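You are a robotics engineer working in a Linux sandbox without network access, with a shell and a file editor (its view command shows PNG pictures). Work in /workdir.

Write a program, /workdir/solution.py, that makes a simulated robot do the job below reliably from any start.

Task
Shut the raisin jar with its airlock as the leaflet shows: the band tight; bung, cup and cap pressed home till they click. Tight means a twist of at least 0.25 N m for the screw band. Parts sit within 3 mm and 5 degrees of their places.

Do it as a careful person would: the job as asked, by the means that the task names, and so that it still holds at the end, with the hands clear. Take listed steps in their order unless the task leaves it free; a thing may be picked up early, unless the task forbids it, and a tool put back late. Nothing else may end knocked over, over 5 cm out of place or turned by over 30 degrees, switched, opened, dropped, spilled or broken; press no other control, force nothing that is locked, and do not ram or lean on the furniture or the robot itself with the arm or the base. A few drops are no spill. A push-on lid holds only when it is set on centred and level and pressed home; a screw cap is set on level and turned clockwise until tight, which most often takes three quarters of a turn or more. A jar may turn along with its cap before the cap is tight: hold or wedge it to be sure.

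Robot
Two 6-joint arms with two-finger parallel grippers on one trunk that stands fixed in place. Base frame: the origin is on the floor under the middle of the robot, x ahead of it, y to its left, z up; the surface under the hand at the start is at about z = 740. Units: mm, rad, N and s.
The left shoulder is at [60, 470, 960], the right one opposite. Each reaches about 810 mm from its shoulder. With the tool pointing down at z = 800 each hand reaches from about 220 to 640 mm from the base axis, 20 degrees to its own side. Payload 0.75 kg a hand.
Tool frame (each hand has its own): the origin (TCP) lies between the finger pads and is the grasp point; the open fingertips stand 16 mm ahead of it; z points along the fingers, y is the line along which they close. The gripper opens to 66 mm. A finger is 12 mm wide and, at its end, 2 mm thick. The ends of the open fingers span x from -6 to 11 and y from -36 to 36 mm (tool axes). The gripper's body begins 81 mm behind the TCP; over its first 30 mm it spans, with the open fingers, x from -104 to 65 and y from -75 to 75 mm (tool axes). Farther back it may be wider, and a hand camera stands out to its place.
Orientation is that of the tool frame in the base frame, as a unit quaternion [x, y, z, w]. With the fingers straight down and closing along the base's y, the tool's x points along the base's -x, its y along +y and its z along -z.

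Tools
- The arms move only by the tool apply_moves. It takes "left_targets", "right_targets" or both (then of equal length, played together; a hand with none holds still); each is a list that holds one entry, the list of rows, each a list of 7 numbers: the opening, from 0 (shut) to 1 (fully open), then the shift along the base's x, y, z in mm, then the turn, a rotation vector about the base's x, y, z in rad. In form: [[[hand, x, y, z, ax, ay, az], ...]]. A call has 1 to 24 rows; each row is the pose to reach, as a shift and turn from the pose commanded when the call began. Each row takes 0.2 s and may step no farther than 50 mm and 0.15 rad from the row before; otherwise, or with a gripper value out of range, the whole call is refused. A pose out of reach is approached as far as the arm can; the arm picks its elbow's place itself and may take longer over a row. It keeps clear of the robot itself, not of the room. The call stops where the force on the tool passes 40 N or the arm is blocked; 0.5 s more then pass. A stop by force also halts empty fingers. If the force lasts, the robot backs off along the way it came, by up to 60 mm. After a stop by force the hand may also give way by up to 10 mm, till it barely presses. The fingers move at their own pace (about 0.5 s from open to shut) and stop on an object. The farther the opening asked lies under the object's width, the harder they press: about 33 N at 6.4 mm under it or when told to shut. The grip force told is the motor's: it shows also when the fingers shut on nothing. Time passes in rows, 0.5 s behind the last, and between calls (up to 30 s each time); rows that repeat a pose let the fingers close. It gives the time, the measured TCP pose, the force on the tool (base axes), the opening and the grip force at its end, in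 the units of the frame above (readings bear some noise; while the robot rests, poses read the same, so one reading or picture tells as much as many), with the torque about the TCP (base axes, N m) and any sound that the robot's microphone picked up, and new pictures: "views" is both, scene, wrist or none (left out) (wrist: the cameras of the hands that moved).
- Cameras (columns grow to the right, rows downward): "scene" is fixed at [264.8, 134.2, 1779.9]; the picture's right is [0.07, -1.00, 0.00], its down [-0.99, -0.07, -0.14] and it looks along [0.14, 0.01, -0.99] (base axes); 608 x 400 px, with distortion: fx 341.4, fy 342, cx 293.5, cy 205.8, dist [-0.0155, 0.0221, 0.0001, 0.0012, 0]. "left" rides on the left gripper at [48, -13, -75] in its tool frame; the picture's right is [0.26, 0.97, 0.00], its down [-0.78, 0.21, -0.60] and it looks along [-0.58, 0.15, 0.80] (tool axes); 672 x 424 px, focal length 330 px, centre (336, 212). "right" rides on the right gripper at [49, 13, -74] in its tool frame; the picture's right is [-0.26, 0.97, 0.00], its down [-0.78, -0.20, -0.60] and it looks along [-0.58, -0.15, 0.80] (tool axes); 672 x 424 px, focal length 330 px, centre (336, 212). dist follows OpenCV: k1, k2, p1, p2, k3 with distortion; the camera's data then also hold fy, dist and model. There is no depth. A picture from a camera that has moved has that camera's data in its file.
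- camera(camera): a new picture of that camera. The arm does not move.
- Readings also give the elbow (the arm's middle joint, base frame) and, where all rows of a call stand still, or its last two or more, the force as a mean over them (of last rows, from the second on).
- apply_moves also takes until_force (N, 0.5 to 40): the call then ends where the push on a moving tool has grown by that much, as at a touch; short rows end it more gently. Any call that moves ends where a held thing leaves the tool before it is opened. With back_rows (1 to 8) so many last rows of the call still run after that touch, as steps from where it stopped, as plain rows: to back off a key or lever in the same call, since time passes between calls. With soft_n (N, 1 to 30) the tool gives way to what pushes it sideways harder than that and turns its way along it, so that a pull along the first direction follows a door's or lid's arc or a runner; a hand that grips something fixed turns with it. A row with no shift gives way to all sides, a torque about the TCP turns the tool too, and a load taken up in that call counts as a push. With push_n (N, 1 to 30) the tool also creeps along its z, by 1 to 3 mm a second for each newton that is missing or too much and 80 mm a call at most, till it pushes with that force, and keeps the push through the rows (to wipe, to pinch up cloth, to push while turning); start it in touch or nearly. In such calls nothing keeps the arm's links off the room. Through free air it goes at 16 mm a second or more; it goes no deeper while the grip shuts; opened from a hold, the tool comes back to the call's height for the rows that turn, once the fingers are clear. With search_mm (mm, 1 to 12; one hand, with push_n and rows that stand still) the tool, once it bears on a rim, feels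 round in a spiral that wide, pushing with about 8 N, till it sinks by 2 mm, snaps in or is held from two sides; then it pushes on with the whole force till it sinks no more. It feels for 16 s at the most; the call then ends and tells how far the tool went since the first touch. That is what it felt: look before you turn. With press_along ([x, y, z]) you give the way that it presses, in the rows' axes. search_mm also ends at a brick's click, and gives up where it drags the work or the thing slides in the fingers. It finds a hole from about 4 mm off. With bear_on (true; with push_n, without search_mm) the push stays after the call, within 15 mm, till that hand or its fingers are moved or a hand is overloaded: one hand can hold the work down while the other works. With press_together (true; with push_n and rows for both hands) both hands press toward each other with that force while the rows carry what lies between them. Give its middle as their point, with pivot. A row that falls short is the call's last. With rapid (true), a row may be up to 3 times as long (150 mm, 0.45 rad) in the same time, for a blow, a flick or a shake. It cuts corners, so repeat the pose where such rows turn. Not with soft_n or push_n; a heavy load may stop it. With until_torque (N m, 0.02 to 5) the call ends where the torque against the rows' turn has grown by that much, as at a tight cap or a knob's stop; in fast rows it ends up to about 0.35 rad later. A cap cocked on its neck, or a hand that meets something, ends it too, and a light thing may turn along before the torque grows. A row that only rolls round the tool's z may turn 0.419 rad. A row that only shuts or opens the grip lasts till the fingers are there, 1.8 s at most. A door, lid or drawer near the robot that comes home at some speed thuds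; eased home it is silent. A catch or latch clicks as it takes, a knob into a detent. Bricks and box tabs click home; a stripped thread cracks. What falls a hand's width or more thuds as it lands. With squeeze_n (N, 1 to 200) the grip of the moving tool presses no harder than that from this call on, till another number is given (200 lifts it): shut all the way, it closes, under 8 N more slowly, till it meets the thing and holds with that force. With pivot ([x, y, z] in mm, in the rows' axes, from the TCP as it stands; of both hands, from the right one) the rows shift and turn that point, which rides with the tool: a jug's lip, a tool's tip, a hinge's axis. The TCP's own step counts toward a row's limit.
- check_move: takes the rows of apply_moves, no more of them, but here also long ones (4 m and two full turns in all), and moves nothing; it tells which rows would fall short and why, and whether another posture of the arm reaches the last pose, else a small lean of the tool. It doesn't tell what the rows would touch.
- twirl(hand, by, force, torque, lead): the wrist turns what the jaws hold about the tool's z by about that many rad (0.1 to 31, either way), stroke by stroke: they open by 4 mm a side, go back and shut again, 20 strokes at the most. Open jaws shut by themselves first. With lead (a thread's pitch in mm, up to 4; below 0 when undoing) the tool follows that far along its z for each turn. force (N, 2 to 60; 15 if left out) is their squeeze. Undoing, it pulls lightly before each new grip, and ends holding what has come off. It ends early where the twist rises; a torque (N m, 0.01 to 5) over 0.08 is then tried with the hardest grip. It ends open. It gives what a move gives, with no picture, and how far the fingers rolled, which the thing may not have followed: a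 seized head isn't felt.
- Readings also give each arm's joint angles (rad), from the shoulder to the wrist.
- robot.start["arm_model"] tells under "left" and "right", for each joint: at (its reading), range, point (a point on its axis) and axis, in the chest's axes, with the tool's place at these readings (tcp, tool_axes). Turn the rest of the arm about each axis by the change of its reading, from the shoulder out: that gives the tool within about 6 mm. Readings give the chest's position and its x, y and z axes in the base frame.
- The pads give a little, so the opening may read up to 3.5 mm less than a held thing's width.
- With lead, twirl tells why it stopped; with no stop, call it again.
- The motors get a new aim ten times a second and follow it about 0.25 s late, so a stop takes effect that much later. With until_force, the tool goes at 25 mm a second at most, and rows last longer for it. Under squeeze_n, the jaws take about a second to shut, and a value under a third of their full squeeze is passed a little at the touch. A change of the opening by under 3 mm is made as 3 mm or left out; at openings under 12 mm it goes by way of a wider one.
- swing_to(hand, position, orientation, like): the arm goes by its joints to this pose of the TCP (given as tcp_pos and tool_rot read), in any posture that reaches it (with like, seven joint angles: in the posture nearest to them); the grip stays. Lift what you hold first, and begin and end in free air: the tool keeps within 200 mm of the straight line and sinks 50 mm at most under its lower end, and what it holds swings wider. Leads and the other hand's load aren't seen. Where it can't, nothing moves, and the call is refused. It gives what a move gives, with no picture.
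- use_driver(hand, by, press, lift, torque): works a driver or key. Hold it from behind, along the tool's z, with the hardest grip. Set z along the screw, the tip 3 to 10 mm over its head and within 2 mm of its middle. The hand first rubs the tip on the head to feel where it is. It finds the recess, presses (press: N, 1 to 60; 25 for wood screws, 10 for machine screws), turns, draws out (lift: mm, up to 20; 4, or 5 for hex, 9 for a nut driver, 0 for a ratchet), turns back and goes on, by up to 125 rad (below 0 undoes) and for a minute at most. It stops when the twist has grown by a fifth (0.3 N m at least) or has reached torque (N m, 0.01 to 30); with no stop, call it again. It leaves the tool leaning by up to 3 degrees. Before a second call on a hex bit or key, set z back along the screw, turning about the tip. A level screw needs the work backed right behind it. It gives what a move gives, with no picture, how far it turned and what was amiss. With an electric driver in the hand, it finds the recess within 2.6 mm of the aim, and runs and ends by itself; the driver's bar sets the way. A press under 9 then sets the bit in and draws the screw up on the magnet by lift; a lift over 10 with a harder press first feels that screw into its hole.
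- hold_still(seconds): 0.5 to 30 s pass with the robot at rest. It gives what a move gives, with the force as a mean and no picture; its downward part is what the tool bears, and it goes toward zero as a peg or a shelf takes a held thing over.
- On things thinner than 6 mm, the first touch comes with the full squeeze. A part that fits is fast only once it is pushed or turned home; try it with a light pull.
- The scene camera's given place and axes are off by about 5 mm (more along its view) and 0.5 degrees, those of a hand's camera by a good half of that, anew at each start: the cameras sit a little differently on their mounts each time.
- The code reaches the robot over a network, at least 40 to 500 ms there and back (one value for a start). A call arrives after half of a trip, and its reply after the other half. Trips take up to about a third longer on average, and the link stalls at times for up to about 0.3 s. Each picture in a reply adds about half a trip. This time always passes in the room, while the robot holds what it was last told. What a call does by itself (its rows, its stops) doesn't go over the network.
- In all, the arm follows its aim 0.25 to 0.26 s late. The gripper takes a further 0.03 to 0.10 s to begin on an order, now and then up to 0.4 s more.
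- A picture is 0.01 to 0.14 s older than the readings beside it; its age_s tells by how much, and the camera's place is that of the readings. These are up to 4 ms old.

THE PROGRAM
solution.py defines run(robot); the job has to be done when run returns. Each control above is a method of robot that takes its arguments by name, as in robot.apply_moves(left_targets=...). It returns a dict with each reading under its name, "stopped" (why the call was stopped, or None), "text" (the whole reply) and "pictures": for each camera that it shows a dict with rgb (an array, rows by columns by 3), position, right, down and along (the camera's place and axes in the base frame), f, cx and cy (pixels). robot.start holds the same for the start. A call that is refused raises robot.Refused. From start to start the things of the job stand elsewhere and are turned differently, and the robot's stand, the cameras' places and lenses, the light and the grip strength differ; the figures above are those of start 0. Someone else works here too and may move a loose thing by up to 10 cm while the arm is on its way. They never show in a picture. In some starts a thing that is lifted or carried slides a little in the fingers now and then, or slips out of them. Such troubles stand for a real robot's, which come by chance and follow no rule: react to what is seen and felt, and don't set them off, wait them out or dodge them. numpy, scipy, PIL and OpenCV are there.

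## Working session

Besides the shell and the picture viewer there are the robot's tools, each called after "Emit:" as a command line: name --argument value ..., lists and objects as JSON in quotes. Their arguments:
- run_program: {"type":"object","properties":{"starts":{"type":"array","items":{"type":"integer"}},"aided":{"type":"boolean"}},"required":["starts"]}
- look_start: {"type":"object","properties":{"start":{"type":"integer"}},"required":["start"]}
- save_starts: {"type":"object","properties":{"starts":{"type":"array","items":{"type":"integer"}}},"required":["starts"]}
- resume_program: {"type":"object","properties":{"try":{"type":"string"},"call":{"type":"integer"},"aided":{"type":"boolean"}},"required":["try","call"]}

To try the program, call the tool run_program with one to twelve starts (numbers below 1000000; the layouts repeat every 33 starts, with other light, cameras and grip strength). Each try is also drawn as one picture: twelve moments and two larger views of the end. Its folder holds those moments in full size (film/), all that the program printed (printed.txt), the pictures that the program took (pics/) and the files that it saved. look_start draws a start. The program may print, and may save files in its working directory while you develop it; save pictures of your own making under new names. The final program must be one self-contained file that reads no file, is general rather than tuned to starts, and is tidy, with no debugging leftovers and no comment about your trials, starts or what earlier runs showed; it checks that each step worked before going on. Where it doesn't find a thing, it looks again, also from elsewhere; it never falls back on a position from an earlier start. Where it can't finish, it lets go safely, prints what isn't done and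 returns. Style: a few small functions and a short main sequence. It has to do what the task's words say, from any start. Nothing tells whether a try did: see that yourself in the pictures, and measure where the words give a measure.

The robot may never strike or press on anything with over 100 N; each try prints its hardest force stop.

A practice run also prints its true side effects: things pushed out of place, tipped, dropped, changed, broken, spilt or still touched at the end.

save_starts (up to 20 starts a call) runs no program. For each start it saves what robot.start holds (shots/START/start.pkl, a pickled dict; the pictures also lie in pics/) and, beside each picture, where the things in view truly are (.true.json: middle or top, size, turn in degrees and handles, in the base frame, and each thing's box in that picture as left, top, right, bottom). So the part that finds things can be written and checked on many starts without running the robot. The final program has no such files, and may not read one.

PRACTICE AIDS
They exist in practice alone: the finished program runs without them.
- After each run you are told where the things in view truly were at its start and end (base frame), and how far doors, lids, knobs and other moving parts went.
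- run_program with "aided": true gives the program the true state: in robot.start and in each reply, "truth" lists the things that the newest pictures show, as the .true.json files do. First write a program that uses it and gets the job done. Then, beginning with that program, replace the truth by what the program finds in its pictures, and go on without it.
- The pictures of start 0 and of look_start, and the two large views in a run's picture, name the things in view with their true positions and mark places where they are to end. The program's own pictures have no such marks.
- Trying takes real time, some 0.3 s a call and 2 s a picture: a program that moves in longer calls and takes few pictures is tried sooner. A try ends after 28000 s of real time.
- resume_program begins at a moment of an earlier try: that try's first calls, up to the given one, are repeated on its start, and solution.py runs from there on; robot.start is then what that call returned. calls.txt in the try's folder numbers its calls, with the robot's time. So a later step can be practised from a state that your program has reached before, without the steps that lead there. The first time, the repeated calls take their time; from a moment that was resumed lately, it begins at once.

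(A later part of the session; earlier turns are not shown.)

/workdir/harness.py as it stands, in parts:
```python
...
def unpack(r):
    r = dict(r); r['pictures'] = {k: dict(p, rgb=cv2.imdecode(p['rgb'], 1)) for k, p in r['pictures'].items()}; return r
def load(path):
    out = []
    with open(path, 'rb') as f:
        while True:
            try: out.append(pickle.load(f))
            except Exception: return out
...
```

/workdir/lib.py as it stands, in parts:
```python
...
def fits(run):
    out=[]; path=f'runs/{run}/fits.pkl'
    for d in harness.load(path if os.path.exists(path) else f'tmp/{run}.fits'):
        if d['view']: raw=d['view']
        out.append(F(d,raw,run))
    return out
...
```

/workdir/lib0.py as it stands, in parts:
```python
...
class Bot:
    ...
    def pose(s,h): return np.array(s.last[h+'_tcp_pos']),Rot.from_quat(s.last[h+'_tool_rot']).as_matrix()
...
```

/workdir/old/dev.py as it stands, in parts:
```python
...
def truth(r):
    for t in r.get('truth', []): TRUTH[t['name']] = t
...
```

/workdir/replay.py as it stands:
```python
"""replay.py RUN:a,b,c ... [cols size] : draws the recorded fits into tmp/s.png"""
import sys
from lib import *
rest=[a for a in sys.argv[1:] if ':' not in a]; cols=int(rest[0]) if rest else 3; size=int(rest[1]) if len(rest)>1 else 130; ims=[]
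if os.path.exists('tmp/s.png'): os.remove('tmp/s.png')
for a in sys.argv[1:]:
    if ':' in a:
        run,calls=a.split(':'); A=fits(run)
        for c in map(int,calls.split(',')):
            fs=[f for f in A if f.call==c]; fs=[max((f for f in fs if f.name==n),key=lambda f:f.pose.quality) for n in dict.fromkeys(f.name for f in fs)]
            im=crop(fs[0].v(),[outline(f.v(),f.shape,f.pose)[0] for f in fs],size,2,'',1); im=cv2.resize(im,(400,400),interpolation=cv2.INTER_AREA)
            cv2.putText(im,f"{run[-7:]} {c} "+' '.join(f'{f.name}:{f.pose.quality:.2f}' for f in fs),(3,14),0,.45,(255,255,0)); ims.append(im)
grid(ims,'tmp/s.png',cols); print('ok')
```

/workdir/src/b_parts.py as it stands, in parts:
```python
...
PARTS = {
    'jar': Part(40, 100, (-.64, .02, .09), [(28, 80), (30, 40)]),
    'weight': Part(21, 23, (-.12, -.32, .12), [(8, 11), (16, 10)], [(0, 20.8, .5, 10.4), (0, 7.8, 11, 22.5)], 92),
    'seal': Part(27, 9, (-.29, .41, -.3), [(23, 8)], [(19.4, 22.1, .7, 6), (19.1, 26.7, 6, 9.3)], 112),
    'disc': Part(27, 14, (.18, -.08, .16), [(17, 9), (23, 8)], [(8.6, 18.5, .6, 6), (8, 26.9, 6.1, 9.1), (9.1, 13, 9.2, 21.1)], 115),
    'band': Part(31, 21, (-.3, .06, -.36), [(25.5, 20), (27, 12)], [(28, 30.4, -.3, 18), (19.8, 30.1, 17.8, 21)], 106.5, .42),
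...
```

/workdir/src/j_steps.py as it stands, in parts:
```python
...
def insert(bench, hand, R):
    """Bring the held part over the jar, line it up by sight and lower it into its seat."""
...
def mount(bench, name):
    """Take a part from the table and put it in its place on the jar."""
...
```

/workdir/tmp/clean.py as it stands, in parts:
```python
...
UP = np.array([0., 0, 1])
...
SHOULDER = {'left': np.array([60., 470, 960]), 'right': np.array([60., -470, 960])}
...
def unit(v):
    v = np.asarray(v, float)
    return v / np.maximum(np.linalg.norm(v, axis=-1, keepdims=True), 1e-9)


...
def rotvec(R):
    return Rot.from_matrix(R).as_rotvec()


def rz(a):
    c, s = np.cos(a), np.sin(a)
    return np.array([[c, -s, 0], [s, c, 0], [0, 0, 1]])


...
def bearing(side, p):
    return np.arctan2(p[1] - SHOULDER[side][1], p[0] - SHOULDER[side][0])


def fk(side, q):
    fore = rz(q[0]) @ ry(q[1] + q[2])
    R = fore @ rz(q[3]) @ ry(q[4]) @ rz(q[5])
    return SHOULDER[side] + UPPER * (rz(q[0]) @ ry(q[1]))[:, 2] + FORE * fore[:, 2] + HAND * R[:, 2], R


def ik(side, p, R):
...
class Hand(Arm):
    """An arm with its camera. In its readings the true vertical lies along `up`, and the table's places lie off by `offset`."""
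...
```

```bash
cd /workdir && cat /tmp/bash_jobs.1000/7ebf53dd589d/stdout | cut -c1-140; python replay.py 031_start10:97,106,109,118 4 130; grep -E "fit (cap|bell) r13|PICK" runs/031_start10/out.txt | head -5 | cut -c1-150
```

```text
t9 191 band 158 XXX 0:0.20x323 90:0.24x351 180:0.19x376  34s
t9 199 band 158 XXX 0:0.20x321 90:0.32x353 180:0.21x380  36s
17 210 band 180 ... 0:0.35x303 90:0.14x351 180:0.50x390  46s
17 217 band 180 ... 0:0.27x321 90:0.15x396 180:0.42x386  33s
21 216 band 180 ... 0:0.36x311 90:0.15x351 180:0.47x396  46s
21 224 band 180 ... 0:0.35x319 90:0.14x384 180:0.44x394  41s
t9 29 bell 0 X.. 0:0.50x79 90:0.26x106 180:0.39x104  9s
t9 37 bell 0 X.. 0:0.30x80 90:0.24x106 180:0.25x105  11s
20 39 bell 62 XXX 0:0.15x79 90:0.26x106 180:0.16x104 head 270 yaw -18.0 | flipped 0.20x106 10s
20 46 bell 62 XXX 0:0.29x75 90:0.29x106 180:0.27x100 head 105 yaw -18.0 | flipped 0.24x81 8s
10 36 bell 89 ... 0:0.15x81 90:0.23x106 180:0.13x106 head 90 yaw 74.0 | flipped 0.19x106 9s
10 44 bell 89 ... 0:0.24x41 90:0.27x106 180:0.18x61 head 165 yaw 74.0 | flipped 0.24x81 9s
21 31 bell 89 ... 0:0.16x79 90:0.40x106 180:0.14x104 head 75 yaw -13.0 | flipped 0.48x81 10s
21 38 bell 89 ... 0:0.21x71 90:0.33x105 180:0.17x106 head 255 yaw -13.0 | flipped 0.38x80 10s
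13 111 bung 0 ... 0:0.53x116 70:0.21x170 180:0.35x139  11s
13 119 bung 0 ... 0:0.67x87 70:0.26x123 180:0.48x96  12s
21 107 bung 0 ... 0:0.70x109 70:0.22x118 180:0.39x146  12s
21 115 bung 0 ... 0:0.73x111 70:0.20x123 180:0.36x146  13s
t9 113 bung 0 ... 0:0.46x102 70:0.24x141 180:0.23x129  11s
t9 121 bung 0 ... 0:0.29x121 70:0.24x139 180:0.23x139  11s
17 95 bung 23 XXX 0:0.17x116 70:0.22x149 180:0.17x139  11s
21 67 cap 0 X.. 0:0.76x119 90:0.16x183 180:0.50x183  32s
21 75 cap 0 X.. 0:0.67x111 90:0.15x183 180:0.45x175  35s
10 80 cap 180 XXX 0:0.24x102 90:0.22x172 180:0.19x169  28s
10 88 cap 180 XXX 0:0.10x121 90:0.16x183 180:0.12x185  26s
13 70 cap 180 ... 0:0.69x115 90:0.21x183 180:0.57x179  32s
13 77 cap 180 ..X 0:0.69x119 90:0.25x185 180:0.52x183  27s
20 83 cap 180 ... 0:0.59x119 90:0.22x181 180:0.48x183  30s
t9 71 cap 180 ..X 0:0.68x115 90:0.27x185 180:0.50x179  35s
t9 80 cap 180 .XX 0:0.66x111 90:0.26x183 180:0.47x175  38s
13 193 disc 0 ... 0:0.63x256 140:0.19x351 180:0.37x301  26s
21 178 disc 0 ... 0:0.60x269 140:0.16x313 180:0.38x312  28s
21 185 disc 0 ... 0:0.61x286 140:0.16x311 180:0.40x314  28s
10 144 disc 169 .XX 0:0.19x284 140:0.22x298 180:0.22x308  29s
10 151 disc 169 ... 0:0.38x222 140:0.20x310 180:0.38x241  32s
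17 176 disc 180 ... 0:0.41x246 140:0.18x368 180:0.42x294  25s
17 255 seal 0 X.. 0:0.56x187 180:0.34x318  2s
17 264 seal 0 ... 0:0.57x185 180:0.32x325  2s
21 252 seal 0 ... 0:0.66x181 180:0.35x318  2s
21 260 seal 0 ... 0:0.60x179 180:0.18x303  2s
t9 228 seal 162 ..X 0:0.26x177 180:0.22x298  2s
t9 237 seal 162 .XX 0:0.32x166 180:0.23x299  2s
10 209 seal 180 ..X 0:0.49x240 180:0.44x304  2s
13 261 seal 180 ... 0:0.43x221 180:0.40x294  2s
13 269 seal 180 ... 0:0.29x304 180:0.45x356  2s
20 211 seal 180 ... 0:0.46x184 180:0.39x323  2s
20 218 seal 180 ... 0:0.54x215 180:0.45x311  2s
13 152 weight 0 ... 0:0.51x176 138:0.27x121 180:0.51x123  26s
13 158 weight 0 ... 0:0.37x173 138:0.17x173 180:0.26x136  22s
17 132 weight 0 ... 0:0.54x174 138:0.29x123 180:0.51x121  27s
17 140 weight 0 ... 0:0.53x182 138:0.25x117 180:0.48x127  22s
21 144 weight 0 ... 0:0.46x173 138:0.18x179 180:0.21x127  24s
21 151 weight 0 ... 0:0.53x144 138:0.34x122 180:0.22x92  32s
20 127 weight 138 ... 0:0.12x176 138:0.32x144 180:0.17x119 head 150 yaw 116.0 | flipped 0.12x127 29s
20 134 weight 138 ... 0:0.09x173 138:0.47x127 180:0.14x132 head 150 yaw 116.0 | flipped 0.17x142 27s
t9 154 weight 138 ... 0:0.15x177 138:0.31x144 180:0.18x127 head 315 yaw 96.0 | flipped 0.21x148 21s
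t9 161 weight 138 ... 0:0.20x182 138:0.52x114 180:0.26x121 head 315 yaw 96.0 | flipped 0.23x138 25s
ok
[5] PICK bell 24 left q [-0.88, 1.21, 0.82, 0.76, 1.11, -1.75] tilt 39 yz 0 skew 0
[10]   fit bell r13 [529.5 110.7 739.8] d [ 2.5  2.7 -0.2] ax [-0.1  0.1] q0.63 <bell 529,111 z740-770 yaw22 tilt0>
[36]   fit bell r13 [ 587.9 -141.7  738.8] d [ -2.1 -12.7  -1.2] ax [-0.3 -0.3] q0.16 <bell 596,-128 z737-762 yaw74 tilt89>
[44]   fit bell r13 [ 594.2 -134.5  740.1] d [ 4.2 -5.5  0.1] ax [-0.1  0.1] q0.22 <bell 596,-128 z737-762 yaw74 tilt89>
[48] PICK cap 6 right q [0.51, 1.3, 0.71, 0.6, 0.62, -0.94] tilt 39 yz 0 skew 0
```

View /workdir/tmp/s.png

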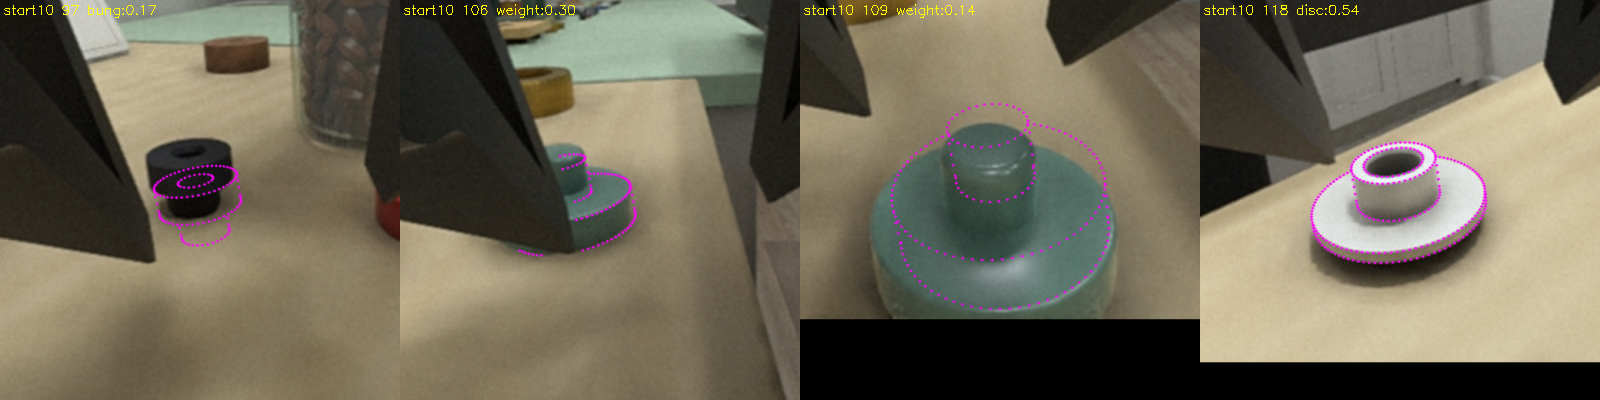

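```bash
cd /workdir && cat > tmp/jo.py <<'E'
import sys,glob,re; sys.path.insert(0,'.')
from lib import *
def collect(run):
    T=harness.load(f'runs/{run}/tape.pkl'); st=harness.unpack(T[0][2]); rb=type('R',(),{'start':st})(); H={s:Hand(rb,s) for s in SHOULDER}; by={}
    for f in fits(run):
        if f.truth is None or f.truth.get('tilt',0)>3 or f.name not in ('jar','weight','seal','disc','band','cap','bung','bell'): continue
        if not (f.who=='sight' or f.who=='look_down' and f.name in('jar','band') or f.who=='see_both' and f.name=='jar' and np.max(f.args[0])>=14): continue
        if f.pose.quality<.3: continue
        if f.call not in by or f.pose.quality>by[f.call].pose.quality: by[f.call]=f
    out=[]
    for c,f in sorted(by.items()):
        side=T[c][1]['camera']; h=H[side]; R=f.raw['axes'].T@h.mount[1]; p=f.raw['eye']-R@h.mount[0]
        top=110 if f.name=='jar' else 8; true=np.r_[f.truth['centre'][:2],f.truth['foot_top_z'][0]+top]
        out.append(dict(side=side,q=ik(side,p,R),seen=f.pose.pos+top*f.pose.axis,true=true,axis=f.pose.axis,wide=PARTS[f.name].radius>19,name=f.name,who=f.who,call=c,tilt=np.degrees(np.arccos(-R[2,2]))))
    return out
D={r[5:]:collect(r[5:]) for r in sorted(glob.glob('runs/030*')+glob.glob('runs/031*')+glob.glob('runs/029*'))}
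pickle.dump(D,open('tmp/jo.pkl','wb')); print({k:len(v) for k,v in D.items()})
E
python tmp/jo.py; cat > tmp/jo2.py <<'E'
import sys; sys.path.insert(0,'.')
from lib import *
D=pickle.load(open('tmp/jo.pkl','rb'))
def levers(side,q,P):
    p,R=fk(side,q); J=[]
    for e in np.eye(6):
        p1,R1=fk(side,q+1e-4*e); w=rotvec(R1@R.T)*1e4; J.append(np.r_[(p1-p)*1e4+np.cross(w,P-p),np.cross(w,UP)[:2]])
    return np.array(J).T
def run(sig,off,noise,show=False):
    E=[];S=[];A=[];SA=[];X=[];H=[]
    for run,rows in D.items():
        for side in SHOULDER:
            x=np.zeros(9); C=np.diag(np.r_[sig,off]**2); o=np.zeros(3); pl=UP
            for k,r in enumerate(r for r in rows if r['side']==side):
                J=np.c_[levers(side,r['q'],r['seen']),np.eye(5,3)]; y=np.r_[r['seen']-r['true'],r['axis'][:2]]; e=y-J@x
                N=np.diag(np.r_[noise[0],noise[0],noise[1],[noise[2] if r['wide'] else .5]*2]**2); K=C@J.T@np.linalg.inv(J@C@J.T+N); x=x+K@e; C=C-K@J@C
                b=bearing(side,r['seen'])
                if k: 
                    E.append(e[:3]); S.append(y[:3]-o); H.append(r['tilt']>38)
                    if r['wide']: A.append(np.linalg.norm(e[3:])); SA.append(np.linalg.norm(y[3:]-(rz(b)@pl)[:2]))
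                if r['who']=='sight': o+=.7*(y[:3]-o)
                if r['wide']: pl=unit(.8*rz(-b)@r['axis']+.2*pl)
            if k>8: X.append(x)
    E,S,H=np.array(E),np.array(S),np.array(H); pc=lambda v:np.percentile(v,[50,90,98,100]).round(1)
    if show:
        print('simple xy',pc(np.hypot(*S[:,:2].T)),'z',pc(abs(S[:,2])),'ax',pc(np.degrees(SA)),'tilted',pc(np.linalg.norm(S[H],axis=1))); X=np.array(X); print('mean',np.degrees(X[:,:6].mean(0)),X[:,6:].mean(0),'sd',np.degrees(X[:,:6].std(0)),X[:,6:].std(0))
    print('joints xy',pc(np.hypot(*E[:,:2].T)),'z',pc(abs(E[:,2])),'ax',pc(np.degrees(A)),'tilted',pc(np.linalg.norm(E[H],axis=1)))
run(np.full(6,.02),np.array([3,3,3.]),(2,2,.008),1)
run(np.array([.008,.01,.015,.04,.04,.04]),np.array([3,3,3.]),(2,2,.008),1)
run(np.array([.008,.01,.015,.04,.04,.04]),np.array([10,10,3.]),(4,3,.012))
E
python tmp/jo2.py
```

```text
Traceback (most recent call last):
  File "/workdir/tmp/jo.py", line 16, in <module>
    D={r[5:]:collect(r[5:]) for r in sorted(glob.glob('runs/030*')+glob.glob('runs/031*')+glob.glob('runs/029*'))}
             ~~~~~~~^^^^^^^
  File "/workdir/tmp/jo.py", line 4, in collect
    T=harness.load(f'runs/{run}/tape.pkl'); st=harness.unpack(T[0][2]); rb=type('R',(),{'start':st})(); H={s:Hand(rb,s) for s in SHOULDER}; by={}
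  File "/workdir/harness.py", line 12, in load
    with open(path, 'rb') as f:
         ~~~~^^^^^^^^^^^^
FileNotFoundError: [Errno 2] No such file or directory: 'runs/029_start13/tape.pkl'
Traceback (most recent call last):
  File "/workdir/tmp/jo2.py", line 3, in <module>
    D=pickle.load(open('tmp/jo.pkl','rb'))
                  ~~~~^^^^^^^^^^^^^^^^^^^
FileNotFoundError: [Errno 2] No such file or directory: 'tmp/jo.pkl'
```

```bash
cd /workdir && ls runs/*/tape.pkl | cut -d_ -f1 | uniq -c; sed -i "s#sorted(glob.glob('runs/030\*').*glob.glob('runs/029\*'))#sorted(p[:-9] for p in glob.glob('runs/03*/tape.pkl'))#" tmp/jo.py; python tmp/jo.py && python tmp/jo2.py; df -h /workdir | tail -1
```

```text
      4 runs/016
      2 runs/017
      4 runs/018
      1 runs/019
      1 runs/020
      4 runs/021
      1 runs/022
      4 runs/023
      6 runs/024
     12 runs/025
     12 runs/026
     12 runs/030
      6 runs/031
/dev/vda        252G   11G   72G  13% /Traceback (most recent call last):
  File "/workdir/tmp/jo.py", line 16, in <module>
    D={r[5:]:collect(r[5:]) for r in sorted(p[:-9] for p in glob.glob('runs/03*/tape.pkl'))}
             ~~~~~~~^^^^^^^
  File "/workdir/tmp/jo.py", line 12, in collect
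    side=T[c][1]['camera']; h=H[side]; R=f.raw['axes'].T@h.mount[1]; p=f.raw['eye']-R@h.mount[0]
         ~~~~~~~^^^^^^^^^^
KeyError: 'camera'
```

```bash
cd /workdir && sed -i "s#side=T\[c\]\[1\]\['camera'\];#side=min(((np.linalg.norm(p['position']-f.raw['eye']),k) for t in T[max(0,c-6):c+1] for k,p in t[2]['pictures'].items()))[1];#; s#runs/03\*/tape#runs/0[23][016]*/tape#" tmp/jo.py; sed -i "s#'runs/0\[23\]\[016\]\*/tape.pkl'#'runs/03*/tape.pkl'#" tmp/jo.py; python tmp/jo.py && python tmp/jo2.py
```

```text
{'030_start41': 19, '030_start43': 8, '030_start56': 18, '030_start57': 18, '030_start58': 17, '030_start59': 18, '030_start60': 15, '030_start61': 16, '030_start62': 16, '030_start63': 16, '030_start64': 12, '030_start65': 17, '031_start10': 5, '031_start13': 7, '031_start17': 7, '031_start20': 5, '031_start21': 7, '031_start9': 6}
simple xy [ 4.5  9.6 14.9 22.4] z [ 1.1  3.6  6.6 15.9] ax [0.7 2.  3.1 4.8] tilted [ 7.4 14.6 20.6 22.6]
mean [ 0.5 -0.2  0.1 -1.1 -0.4 -0.1] [-0.8  0.5 -1.2] sd [0.6 0.3 0.4 1.4 0.9 1.2] [1.3 1.3 1.6]
joints xy [ 1.3  3.3  8.6 17.2] z [ 0.9  2.1  6.6 12.4] ax [0.9 1.8 2.4 3.2] tilted [ 4.5  9.2 11.6 12.7]
simple xy [ 4.5  9.6 14.9 22.4] z [ 1.1  3.6  6.6 15.9] ax [0.7 2.  3.1 4.8] tilted [ 7.4 14.6 20.6 22.6]
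mean [ 0.3 -0.1  0.1 -1.1 -0.5 -0.1] [-0.7  1.4 -0.9] sd [0.4 0.2 0.3 1.4 1.  1.4] [2.1 2.1 1.5]
joints xy [ 1.3  3.6  6.7 19.2] z [ 0.8  2.2  5.5 11. ] ax [0.9 1.7 2.4 2.7] tilted [ 5.   8.1  9.6 10.4]
joints xy [ 1.3  3.2  7.2 22.5] z [ 0.8  2.1  6.2 10.9] ax [0.9 1.7 2.5 2.9] tilted [ 3.9  8.   9.6 10.1]
```

```bash
cd /workdir && python - <<'E'
import re
s=open('tmp/jo2.py').read()
s=s.replace("def run(sig,off,noise,show=False):","def run(sig,off,noise,show=False,Q=0):\n    rng=np.random.default_rng(0); PO=[]")
s=s.replace("            for k,r in enumerate","            sc=np.r_[rng.normal(0,8,2),0]\n            for k,r in enumerate")
s=s.replace("y=np.r_[r['seen']-r['true'],r['axis'][:2]]; e=y-J@x","y=np.r_[r['seen']-r['true']+sc+np.r_[rng.normal(0,2,2),0],r['axis'][:2]]; e=y-J@x; C=C+np.diag(np.r_[sig,off*0]**2)*Q")
s=s.replace("b=bearing(side,r['seen'])","b=bearing(side,r['seen']); r['wide'] and PO.append(np.linalg.norm((y-J@x)[3:]))")
s=s.replace("'tilted',pc(np.linalg.norm(E[H],axis=1)))","'tilted',pc(np.linalg.norm(E[H],axis=1)),'post',pc(np.degrees(PO)))")
s=s[:s.index("run(np.full")]+'''
sg=np.array([.01,.008,.012,.03,.025,.03])
run(sg,np.array([10,10,3.]),(3,2,.01),1)
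for Q in (.01,.03,.1): run(sg,np.array([10,10,3.]),(3,2,.01),Q=Q)
for n in ((3,2,.005),(5,3,.006),(3,2,.02)): run(sg,np.array([10,10,3.]),n,Q=.03)
'''
open('tmp/jo3.py','w').write(s)
E
python tmp/jo3.py
```

```text
simple xy [ 8.9 20.4 23.4 26.1] z [ 1.1  3.6  6.6 15.9] ax [0.7 2.  3.1 4.8] tilted [10.6 17.2 19.6 20.9]
mean [ 0.  -0.  -0.  -1.1 -0.4 -0.2] [ 0.3 -0.5 -0.8] sd [0.2 0.1 0.2 1.4 0.9 1.3] [5.4 5.9 1.3]
joints xy [ 3.3  6.9 10.5 22.7] z [ 0.8  2.5  6.3 10.5] ax [0.9 1.8 2.6 3. ] tilted [ 5.8 10.2 11.9 12.3] post [0.6 1.3 1.7 2.1]
joints xy [ 3.7  6.9 10.5 23. ] z [ 0.7  2.4  6.3 10.8] ax [0.9 1.8 2.6 3. ] tilted [ 6.9 10.2 11.5 11.7] post [0.5 1.1 1.4 1.7]
joints xy [ 3.8  7.  10.4 23.6] z [ 0.7  2.4  6.3 11.2] ax [0.8 1.8 2.7 3. ] tilted [ 6.9 10.4 11.2 11.3] post [0.5 1.  1.3 1.5]
joints xy [ 3.8  7.5 10.5 24.7] z [ 0.7  2.7  6.4 12. ] ax [0.8 1.8 2.7 3. ] tilted [ 7.2 10.9 11.1 11.2] post [0.4 0.8 1.1 1.3]
joints xy [ 4.1  7.8 10.1 24.4] z [ 0.7  2.8  6.4 11.5] ax [0.7 1.8 2.5 3. ] tilted [ 7.  10.5 11.1 11.2] post [0.2 0.6 0.9 0.9]
joints xy [ 4.2  7.7  9.4 24.8] z [ 0.8  2.7  6.1 11. ] ax [0.7 1.8 2.5 3. ] tilted [ 6.9 10.  11.6 12. ] post [0.2 0.6 0.9 1.1]
joints xy [ 3.5  6.8 12.2 22.6] z [ 0.7  2.2  6.4 11.2] ax [0.9 1.9 2.6 3.9] tilted [ 6.7 10.7 12.4 13.2] post [0.6 1.3 1.8 2.5]
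```

```bash
cd /workdir; ls; wc -l src/*.py; cat build.sh; cat src/a_*.py
```

```text
__pycache__
ba.py
ba2.py
ba3.py
be.py
build.sh
c1.py
c2.py
c3.py
c4.py
c5.py
c6.py
dry.py
dry.sh
ed.py
ev.py
ex1.py
ex2.py
ex3.py
ex4.py
ex5.py
fing.py
fing2.py
harness.py
kin.py
lay.py
lg.sh
lib.py
lib0.py
off.py
old
pic.py
pics
refit.py
refits.py
replay.py
runs
sheet.py
shots
show.py
sm.py
solution.py
src
start0
sv.py
t1.py
t10.py
t12.py
t13.py
t14.py
t15.py
t16.py
t2.py
t3.py
t4.py
t5.py
t6.py
t7.py
t8.py
t9.py
tmp
tp.py
vis.py
  161 src/a_motion.py
   31 src/b_parts.py
   53 src/c_view.py
   49 src/d_find.py
  131 src/e_fit.py
   59 src/f_hand.py
   74 src/g_plan.py
  151 src/h_bench.py
  288 src/i_grasp.py
  346 src/j_steps.py
 1343 total
#!/bin/bash
# build.sh final | dev | resume RUN CALL
cd /workdir; cat src/[a-z]_*.py > tmp/clean.py; cp tmp/clean.py solution.py
[ "$1" = final ] && exit
[ -f src/zz.py ] && cat src/zz.py >> solution.py
R=None; [ "$1" = resume ] && R="('$2', $3)"
cat >> solution.py <<F


import sys; sys.path.insert(0, '/workdir')
import harness
_run = run
def run(robot): harness.drive(globals(), _run, robot, $R)
F
from collections import namedtuple
from copy import copy
from functools import cached_property
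from heapq import heappop, heappush

import cv2
import numpy as np
from scipy.linalg import block_diag
from scipy.spatial import cKDTree
from scipy.spatial.transform import Rotation as Rot

UP = np.array([0., 0, 1])
TABLE = 740.
SHOULDER = {'left': np.array([60., 470, 960]), 'right': np.array([60., -470, 960])}
UPPER, FORE, HAND = np.hypot(60, 300), 300., 200.
JAWS = 66.


class Setback(Exception):
    """A step didn't work, and has to be begun again."""


def unit(v):
    v = np.asarray(v, float)
    return v / np.maximum(np.linalg.norm(v, axis=-1, keepdims=True), 1e-9)


def turn(vector):
    return Rot.from_rotvec(vector).as_matrix()


def rotvec(R):
    return Rot.from_matrix(R).as_rotvec()


def rz(a):
    c, s = np.cos(a), np.sin(a)
    return np.array([[c, -s, 0], [s, c, 0], [0, 0, 1]])


def ry(a):
    c, s = np.cos(a), np.sin(a)
    return np.array([[c, 0, s], [0, 1, 0], [-s, 0, c]])


def between(a, b):
    """The shortest rotation that takes direction a to direction b."""
    return turn(unit(np.cross(a, b)) * np.arccos(np.clip(a @ b, -1, 1)))


def tool_rot(heading, tilt=0.):
    """Fingers down, leaning out along the heading by tilt, with the camera behind them."""
    return rz(heading) @ ry(np.pi - tilt)


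def bearing(side, p):
    return np.arctan2(p[1] - SHOULDER[side][1], p[0] - SHOULDER[side][0])


def fk(side, q):
    fore = rz(q[0]) @ ry(q[1] + q[2])
    R = fore @ rz(q[3]) @ ry(q[4]) @ rz(q[5])
    return SHOULDER[side] + UPPER * (rz(q[0]) @ ry(q[1]))[:, 2] + FORE * fore[:, 2] + HAND * R[:, 2], R


def ik(side, p, R):
    w = p - HAND * R[:, 2] - SHOULDER[side]
    bend = np.arccos(np.clip((w @ w - UPPER ** 2 - FORE ** 2) / (2 * UPPER * FORE), -1, 1))
    waist = np.arctan2(w[1], w[0])
    lift = np.arctan2(np.hypot(w[0], w[1]), w[2]) - np.arctan2(FORE * np.sin(bend), UPPER + FORE * np.cos(bend))
    M = (rz(waist) @ ry(lift + bend)).T @ R
    s = 1 if M[0, 2] >= 0 else -1
    return np.array([waist, lift, bend, np.arctan2(s * M[1, 2], s * M[0, 2]),
                     s * np.arccos(np.clip(M[2, 2], -1, 1)), np.arctan2(s * M[2, 1], -s * M[2, 0])])


class Arm:
    """One arm. `pos` and `rot` are read from it, `aim` is the pose it was last told to take."""
    RUN_UP = np.array([.018, .038, .025, .022, -.022, .022])
    USUAL_LAG = np.array([-.005, .008, .006, -.003, .003, -.003])
    STIFFNESS = np.array([150e3, 216e3, 200e3, 60e3, 89e3, 20e3])

    def __init__(self, robot, side):
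        self.robot, self.side, self.opening, self.lag, self.clicked = robot, side, 1., self.USUAL_LAG, False
        self.mirror = -1 if side == 'left' else 1
        self.note(robot.start)
        self.aim, self.adrift, self.settled = (self.pos, self.rot), True, self.pos

    def note(self, reply):
        self.pos = np.array(reply[self.side + '_tcp_pos'])
        self.rot = Rot.from_quat(reply[self.side + '_tool_rot']).as_matrix()
        self.width = reply[self.side + '_gripper_width']
        self.twist = -self.rot[:, 2] @ reply[self.side + '_torque']
        self.clicked |= any(sound in str(reply.get('heard')) for sound in ('snap', 'click'))
        return reply

    def play(self, poses, **how):
        p0, R0 = self.aim
        rows = [[self.opening, *map(float, p - p0), *map(float, rotvec(R @ R0.T))] for p, R in poses]
        reply = self.note(self.robot.apply_moves(**{self.side + '_targets': [rows]}, **how))
        if np.linalg.norm(self.pos - poses[-1][0]) > 60:
            reply['stopped'] = reply['stopped'] or 'the arm fell short'
        self.aim = (self.pos, self.rot) if reply['stopped'] else poses[-1]
        self.adrift = self.adrift or bool(reply['stopped'])
        return reply

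    def follow(self, poses, step=40.):
        path = [self.aim]
        for p, R in poses:
            p0, R0 = path[-1]
            swing = rotvec(R @ R0.T)
            n = int(max(np.linalg.norm(p - p0) / step, np.linalg.norm(swing) / .14)) + 1
            path += [(p0 + (p - p0) * i / n, turn(swing * i / n) @ R0) for i in range(1, n + 1)]
        for i in range(1, len(path), 24):
            if why := self.play(path[i:i + 24])['stopped']:
                raise Setback(why.split(';')[0])

    def shift(self, by, step=12.):
        self.follow([(self.aim[0] + by, self.aim[1])], step)

    def advance(self, by, give=4.5):
        """Move so far in short steps, or till the hand falls behind its aim by `give` mm, as at a touch. Gives the way left."""
        goal, way, lead = self.pos + by, unit(by), self.aim[0] - self.pos
        while True:
            left, lag = (goal - self.pos) @ way, (self.aim[0] - self.pos - lead) @ way
            if left < .8:
                return 0.
            if lag > give:
                self.shift((1 - lag) * way)
                return left
            self.shift(min(left, give + 1.5 - lag) * way + .5 * (goal - self.pos - left * way), 3.5)

    def jaws(self, width, **how):
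        self.opening = float(np.clip(width / JAWS, 0, 1))
        self.play([self.aim], **how)

    def swing(self, p, R):
        q = ik(self.side, p, R) * [self.mirror, 1, 1, self.mirror, 1, self.mirror] + np.array([0, -1, 1, 0, 0, 0]) * np.arctan2(60, 300)
        reply = self.note(self.robot.swing_to(hand=self.side, position=p.tolist(), orientation=Rot.from_matrix(R).as_quat().tolist(), like=np.insert(q, 2, 0).tolist()))
        self.aim, self.adrift = (self.pos, self.rot) if reply['stopped'] else (p, R), bool(reply['stopped'])
        if reply['stopped']:
            raise Setback(reply['stopped'].split(';')[0])

    def settle(self, p, R, within=.8, tries=3):
        """Come down to a pose with every joint running the same way each time, so that its friction cancels."""
        for _ in range(tries):
            q = ik(self.side, p, R) - self.lag
            if self.adrift:
                self.swing(*fk(self.side, q - self.RUN_UP))
            self.follow([fk(self.side, q - share * self.RUN_UP) for share in (1, 1, .6, .3, .1, 0)])
            lag = np.clip(ik(self.side, self.pos, self.rot) - q, self.USUAL_LAG - .03, self.USUAL_LAG + .03)
            self.lag = self.lag + (lag - self.lag) * (.5 if np.linalg.norm(p - self.settled) < 25 else .9)
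            self.settled = p
            if np.linalg.norm((p - self.pos) * [1, 1, .3]) < within:
                break

    def pressing(self, p, R, force):
        """The aim with which the soft joints push with this force when the tool is held at p, R."""
        q = ik(self.side, p, R)
        levers = np.array([(fk(self.side, q + 1e-4 * e)[0] - fk(self.side, q)[0]) * 1e4 for e in np.eye(6)])
        return fk(self.side, q + levers @ force / self.STIFFNESS)
```

```bash
cd /workdir; cat src/b_*.py src/c_*.py src/d_*.py
```

```text
Pose = namedtuple('Pose', 'pos axis quality', defaults=(UP, 0.))
Shape = namedtuple('Shape', 'tubes rings domes', defaults=([], []))
Part = namedtuple('Part', 'radius height colour patches tubes seat gloss', defaults=([], 0., .25))
PARTS = {
    'jar': Part(40, 100, (-.64, .02, .09), [(28, 80), (30, 40)]),
    'weight': Part(21, 23, (-.12, -.32, .12), [(8, 11), (16, 10)], [(0, 20.8, .5, 10.4), (0, 7.8, 11, 22.5)], 92),
    'seal': Part(27, 9, (-.29, .41, -.3), [(23, 8)], [(19.4, 22.1, .7, 6), (19.1, 26.7, 6, 9.3)], 112),
    'disc': Part(27, 14, (.18, -.08, .16), [(17, 9), (23, 8)], [(8.6, 18.5, .6, 6), (8, 26.9, 6.1, 9.1), (9.1, 13, 9.2, 21.1)], 115),
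    'band': Part(31, 21, (-.3, .06, -.36), [(25.5, 20), (27, 12)], [(28, 30.4, -.3, 18), (19.8, 30.1, 17.8, 21)], 106.5, .42),
    'bung': Part(13, 19, (-.87, -.07, .17), [(8, 15), (5, 8)], [(4.3, 7.7, 1.2, 10.5), (5.5, 12.9, 10.7, 19.3)], 126.5),
    'cup': Part(44, 28, (.04, -.125, .2), [(9, 16)], [(0, 4.1, 1.2, 15), (0, 7.4, 15, 22), (0, 15.9, 28.2, 50.1), (13.4, 15.9, 51, 76)], 131),
    'bell': Part(10, 30, (-.28, -.66, .55), [(5, 24), (5, 10)], [(0, 9.6, .4, 29.5)], 173),
    'cap': Part(19.5, 12, (-.5, .78, .13), [(6, 11), (14, 9)], [(0, 19.2, .3, 11.8)], 198.5),
    'block': Part(24, 20, (-.5, .16, -.05), [(10, 20), (19, 12)], [(4.1, 23.9, .4, 20)])}
RESTS = dict(weight=(0, 138, 180), seal=(0, 180), disc=(0, 140, 180), band=(0, 90, 180), bung=(0, 70, 180), cup=(90,),
             bell=(0, 90, 180), cap=(0, 90, 180), jar=(0,), block=(0,))
GLASS = [[(40.3, 40), (40.4, 84), (38, 90.5), (34.2, 98.3)], [(37.4, 40), (37.6, 83), (31, 96.5)]]


def part_shape(name):
    """A part's tubes, and the rim of the hollow under the cap or the bell."""
    return Shape(PARTS[name].tubes, dict(cap=[(16.3, .3, np.pi)], bell=[(6.5, .4, np.pi)]).get(name, []))


def jar_shape(mounted):
    """The jar with the parts that are on it."""
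    tubes = [(ri, ro, lo + PARTS[n].seat, hi + PARTS[n].seat) for n in mounted if n not in ('weight', 'bell') for ri, ro, lo, hi in PARTS[n].tubes]
    mouth, raisins = [(23.2, 118, 1.9)], [(12.9, 92, np.pi), (15.8, 91.5, np.pi)]
    return Shape(tubes, [] if tubes else mouth if mounted else mouth + raisins, GLASS)


class View:
    """One picture and the camera that took it."""

    def __init__(self, picture, shift=0.):
        self.rgb, self.f, self.mid = picture['rgb'], picture['f'], np.array([picture['cx'], picture['cy']]) - .5
        if 'dist' in picture:
            lens = [np.array([[self.f, 0, self.mid[0]], [0, fy, self.mid[1]], [0, 0, 1]]) for fy in (picture['fy'], self.f)]
            self.rgb = cv2.undistort(self.rgb, lens[0], np.array(picture['dist']), None, lens[1])
        self.axes = Rot.from_matrix([picture['right'], picture['down'], picture['along']]).as_matrix()
        self.eye = np.array(picture['position']) + shift
        self.log = cv2.GaussianBlur(np.log(self.rgb.astype(np.float32) + 20), (0, 0), .8)
        self.open = np.zeros(self.rgb.shape[:2], np.uint8)
        self.open[4:-4, 4:-4] = 1
        self.solids = []

    @cached_property
    def edge_maps(self):
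        """How clear an edge lies at each open pixel, for twelve directions across it."""
        gx, gy = cv2.Sobel(self.log, -1, 1, 0, scale=1 / 8), cv2.Sobel(self.log, -1, 0, 1, scale=1 / 8)
        c, s = (cv2.GaussianBlur(g.sum(2), (0, 0), .8) for g in (gx * gx - gy * gy, 2 * gx * gy))
        e = np.sqrt(np.maximum([c * np.float32(np.cos(a)) + s * np.float32(np.sin(a)) for a in np.arange(12) * np.pi / 6], 0))
        return e / (e + .03) * self.open

    def project(self, P):
        q = (P - self.eye) @ self.axes.T
        return q[..., :2] / np.maximum(q[..., 2:], 1) * self.f + self.mid

    def ray(self, pixel):
        return unit(np.r_[(pixel - self.mid) / self.f, 1] @ self.axes)

    def at(self, image, pixels):
        u = np.clip(np.rint(pixels), 0, np.array(image.shape[1::-1]) - 1).astype(int)
        return image[u[..., 1], u[..., 0]]

    def cover(self, P):
        hull = cv2.convexHull(np.int32(self.project(P)))
        cv2.fillConvexPoly(self.open, hull, 0)
        cv2.polylines(self.open, [hull], True, 0, 7)

    def tint(self, places):
        """Work out each pixel's brightness, redness and blueness against the table's, as it shows at these places."""
        pixels = self.project(places)
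        seen = self.at(self.open, pixels) > 0
        d = self.log - np.median(self.at(self.log, pixels)[seen] if seen.sum() > 20 else self.log[self.open > 0], 0)
        self.tints = np.dstack([d.mean(2), d[..., 0] - d[..., 1], d[..., 2] - d[..., 1]])
        return self


def table_grid(xs, ys, step):
    x, y = np.meshgrid(np.arange(*xs, step), np.arange(*ys, step))
    return np.stack([x, y, np.full(x.shape, TABLE)], -1).reshape(-1, 3)


def circle(r, z=0., n=16):
    a = np.linspace(0, 2 * np.pi, n, endpoint=False)
    return np.c_[r * np.cos(a), r * np.sin(a), np.full(n, z)]


def likeness(tints, colour, gloss, loose=1.):
    """How well tints match a colour whose brightness varies by `gloss`."""
    spread = np.r_[gloss, loose * (.04 + .17 * np.abs(colour[1:]) + .05 * np.hypot(*colour[1:]))]
    return np.exp(-.5 * (((tints - colour) / spread) ** 2).sum(-1))


def bare(tints):
    """How much each pixel looks like the bare table, lit or in shade."""
    return likeness(tints, np.zeros(3), .5)


def shows(view, name, pose):
    """Whether the top of a part in this pose has the part's colour. The cup has none."""
    inner, outer, _, top = PARTS[name].tubes[-1]
    pixels = view.project(pose.pos + circle((inner + outer) / 2, top) @ between(UP, pose.axis).T)
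    return name == 'cup' or likeness(view.at(view.tints, pixels), PARTS[name].colour, .6, 1.7) @ view.at(view.open, pixels) > .5 * view.at(view.open, pixels).sum()


def spot(view, part, places, weights, filled=None):
    """Which of these places on the table looks most like the part: (score, its middle's place, its stem's heading)."""
    cup = part is PARTS['cup']
    like, table = likeness(view.tints, part.colour, part.gloss) * view.open, np.where(view.open, bare(view.tints), .5)
    seen = lambda image, offsets: view.at(image, view.project(places[:, None] + offsets)).mean(1)
    inside, best = np.vstack([circle(r, z) for r, z in part.patches]), (0., places[0], 0.)
    weights = weights * seen(view.open, [UP * part.height / 2])
    likely = np.argsort(-seen(like, inside) * weights)[:3000]
    places, weights = places[likely], weights[likely]
    if filled is not None:
        weights = weights * (1 - seen(table, filled))
    for heading in np.radians(np.arange(0, 360, 12)) if cup else [0.]:
        rings = [circle(part.radius + gap) for gap in (3.5, 8)]
        if cup:
            inside, rings = CUP_INSIDE @ rz(heading).T, [(CUP_AROUND * grow) @ rz(heading).T for grow in (1, 1.2)]
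        behind = UP * part.height * (unit((places - view.eye) * [1, 1, 0]) @ unit(rings[0]).T > .1)[..., None]
        score = weights * seen(like, inside) * (1 - seen(like, rings[0] + behind)) ** 2 * (.1 + seen(table, rings[1] + behind))
        if score.max() > best[0]:
            best = score.max(), places[score.argmax()], heading
    return best


CUP_INSIDE = np.array([(x, y, 16) for x in (-19, -8, 8, 19) for y in (-11, 0, 11)] + [(x, 0, 16) for x in (29, 35, 41, 47)])
CUP_AROUND = np.array([(x, s * y, 0) for x, y in ((-28, 5), (-28, 13), (-19, 20), (-4, 20), (9, 20), (22, 20), (35, 13), (46, 10), (57, 3)) for s in (-1, 1)])
```

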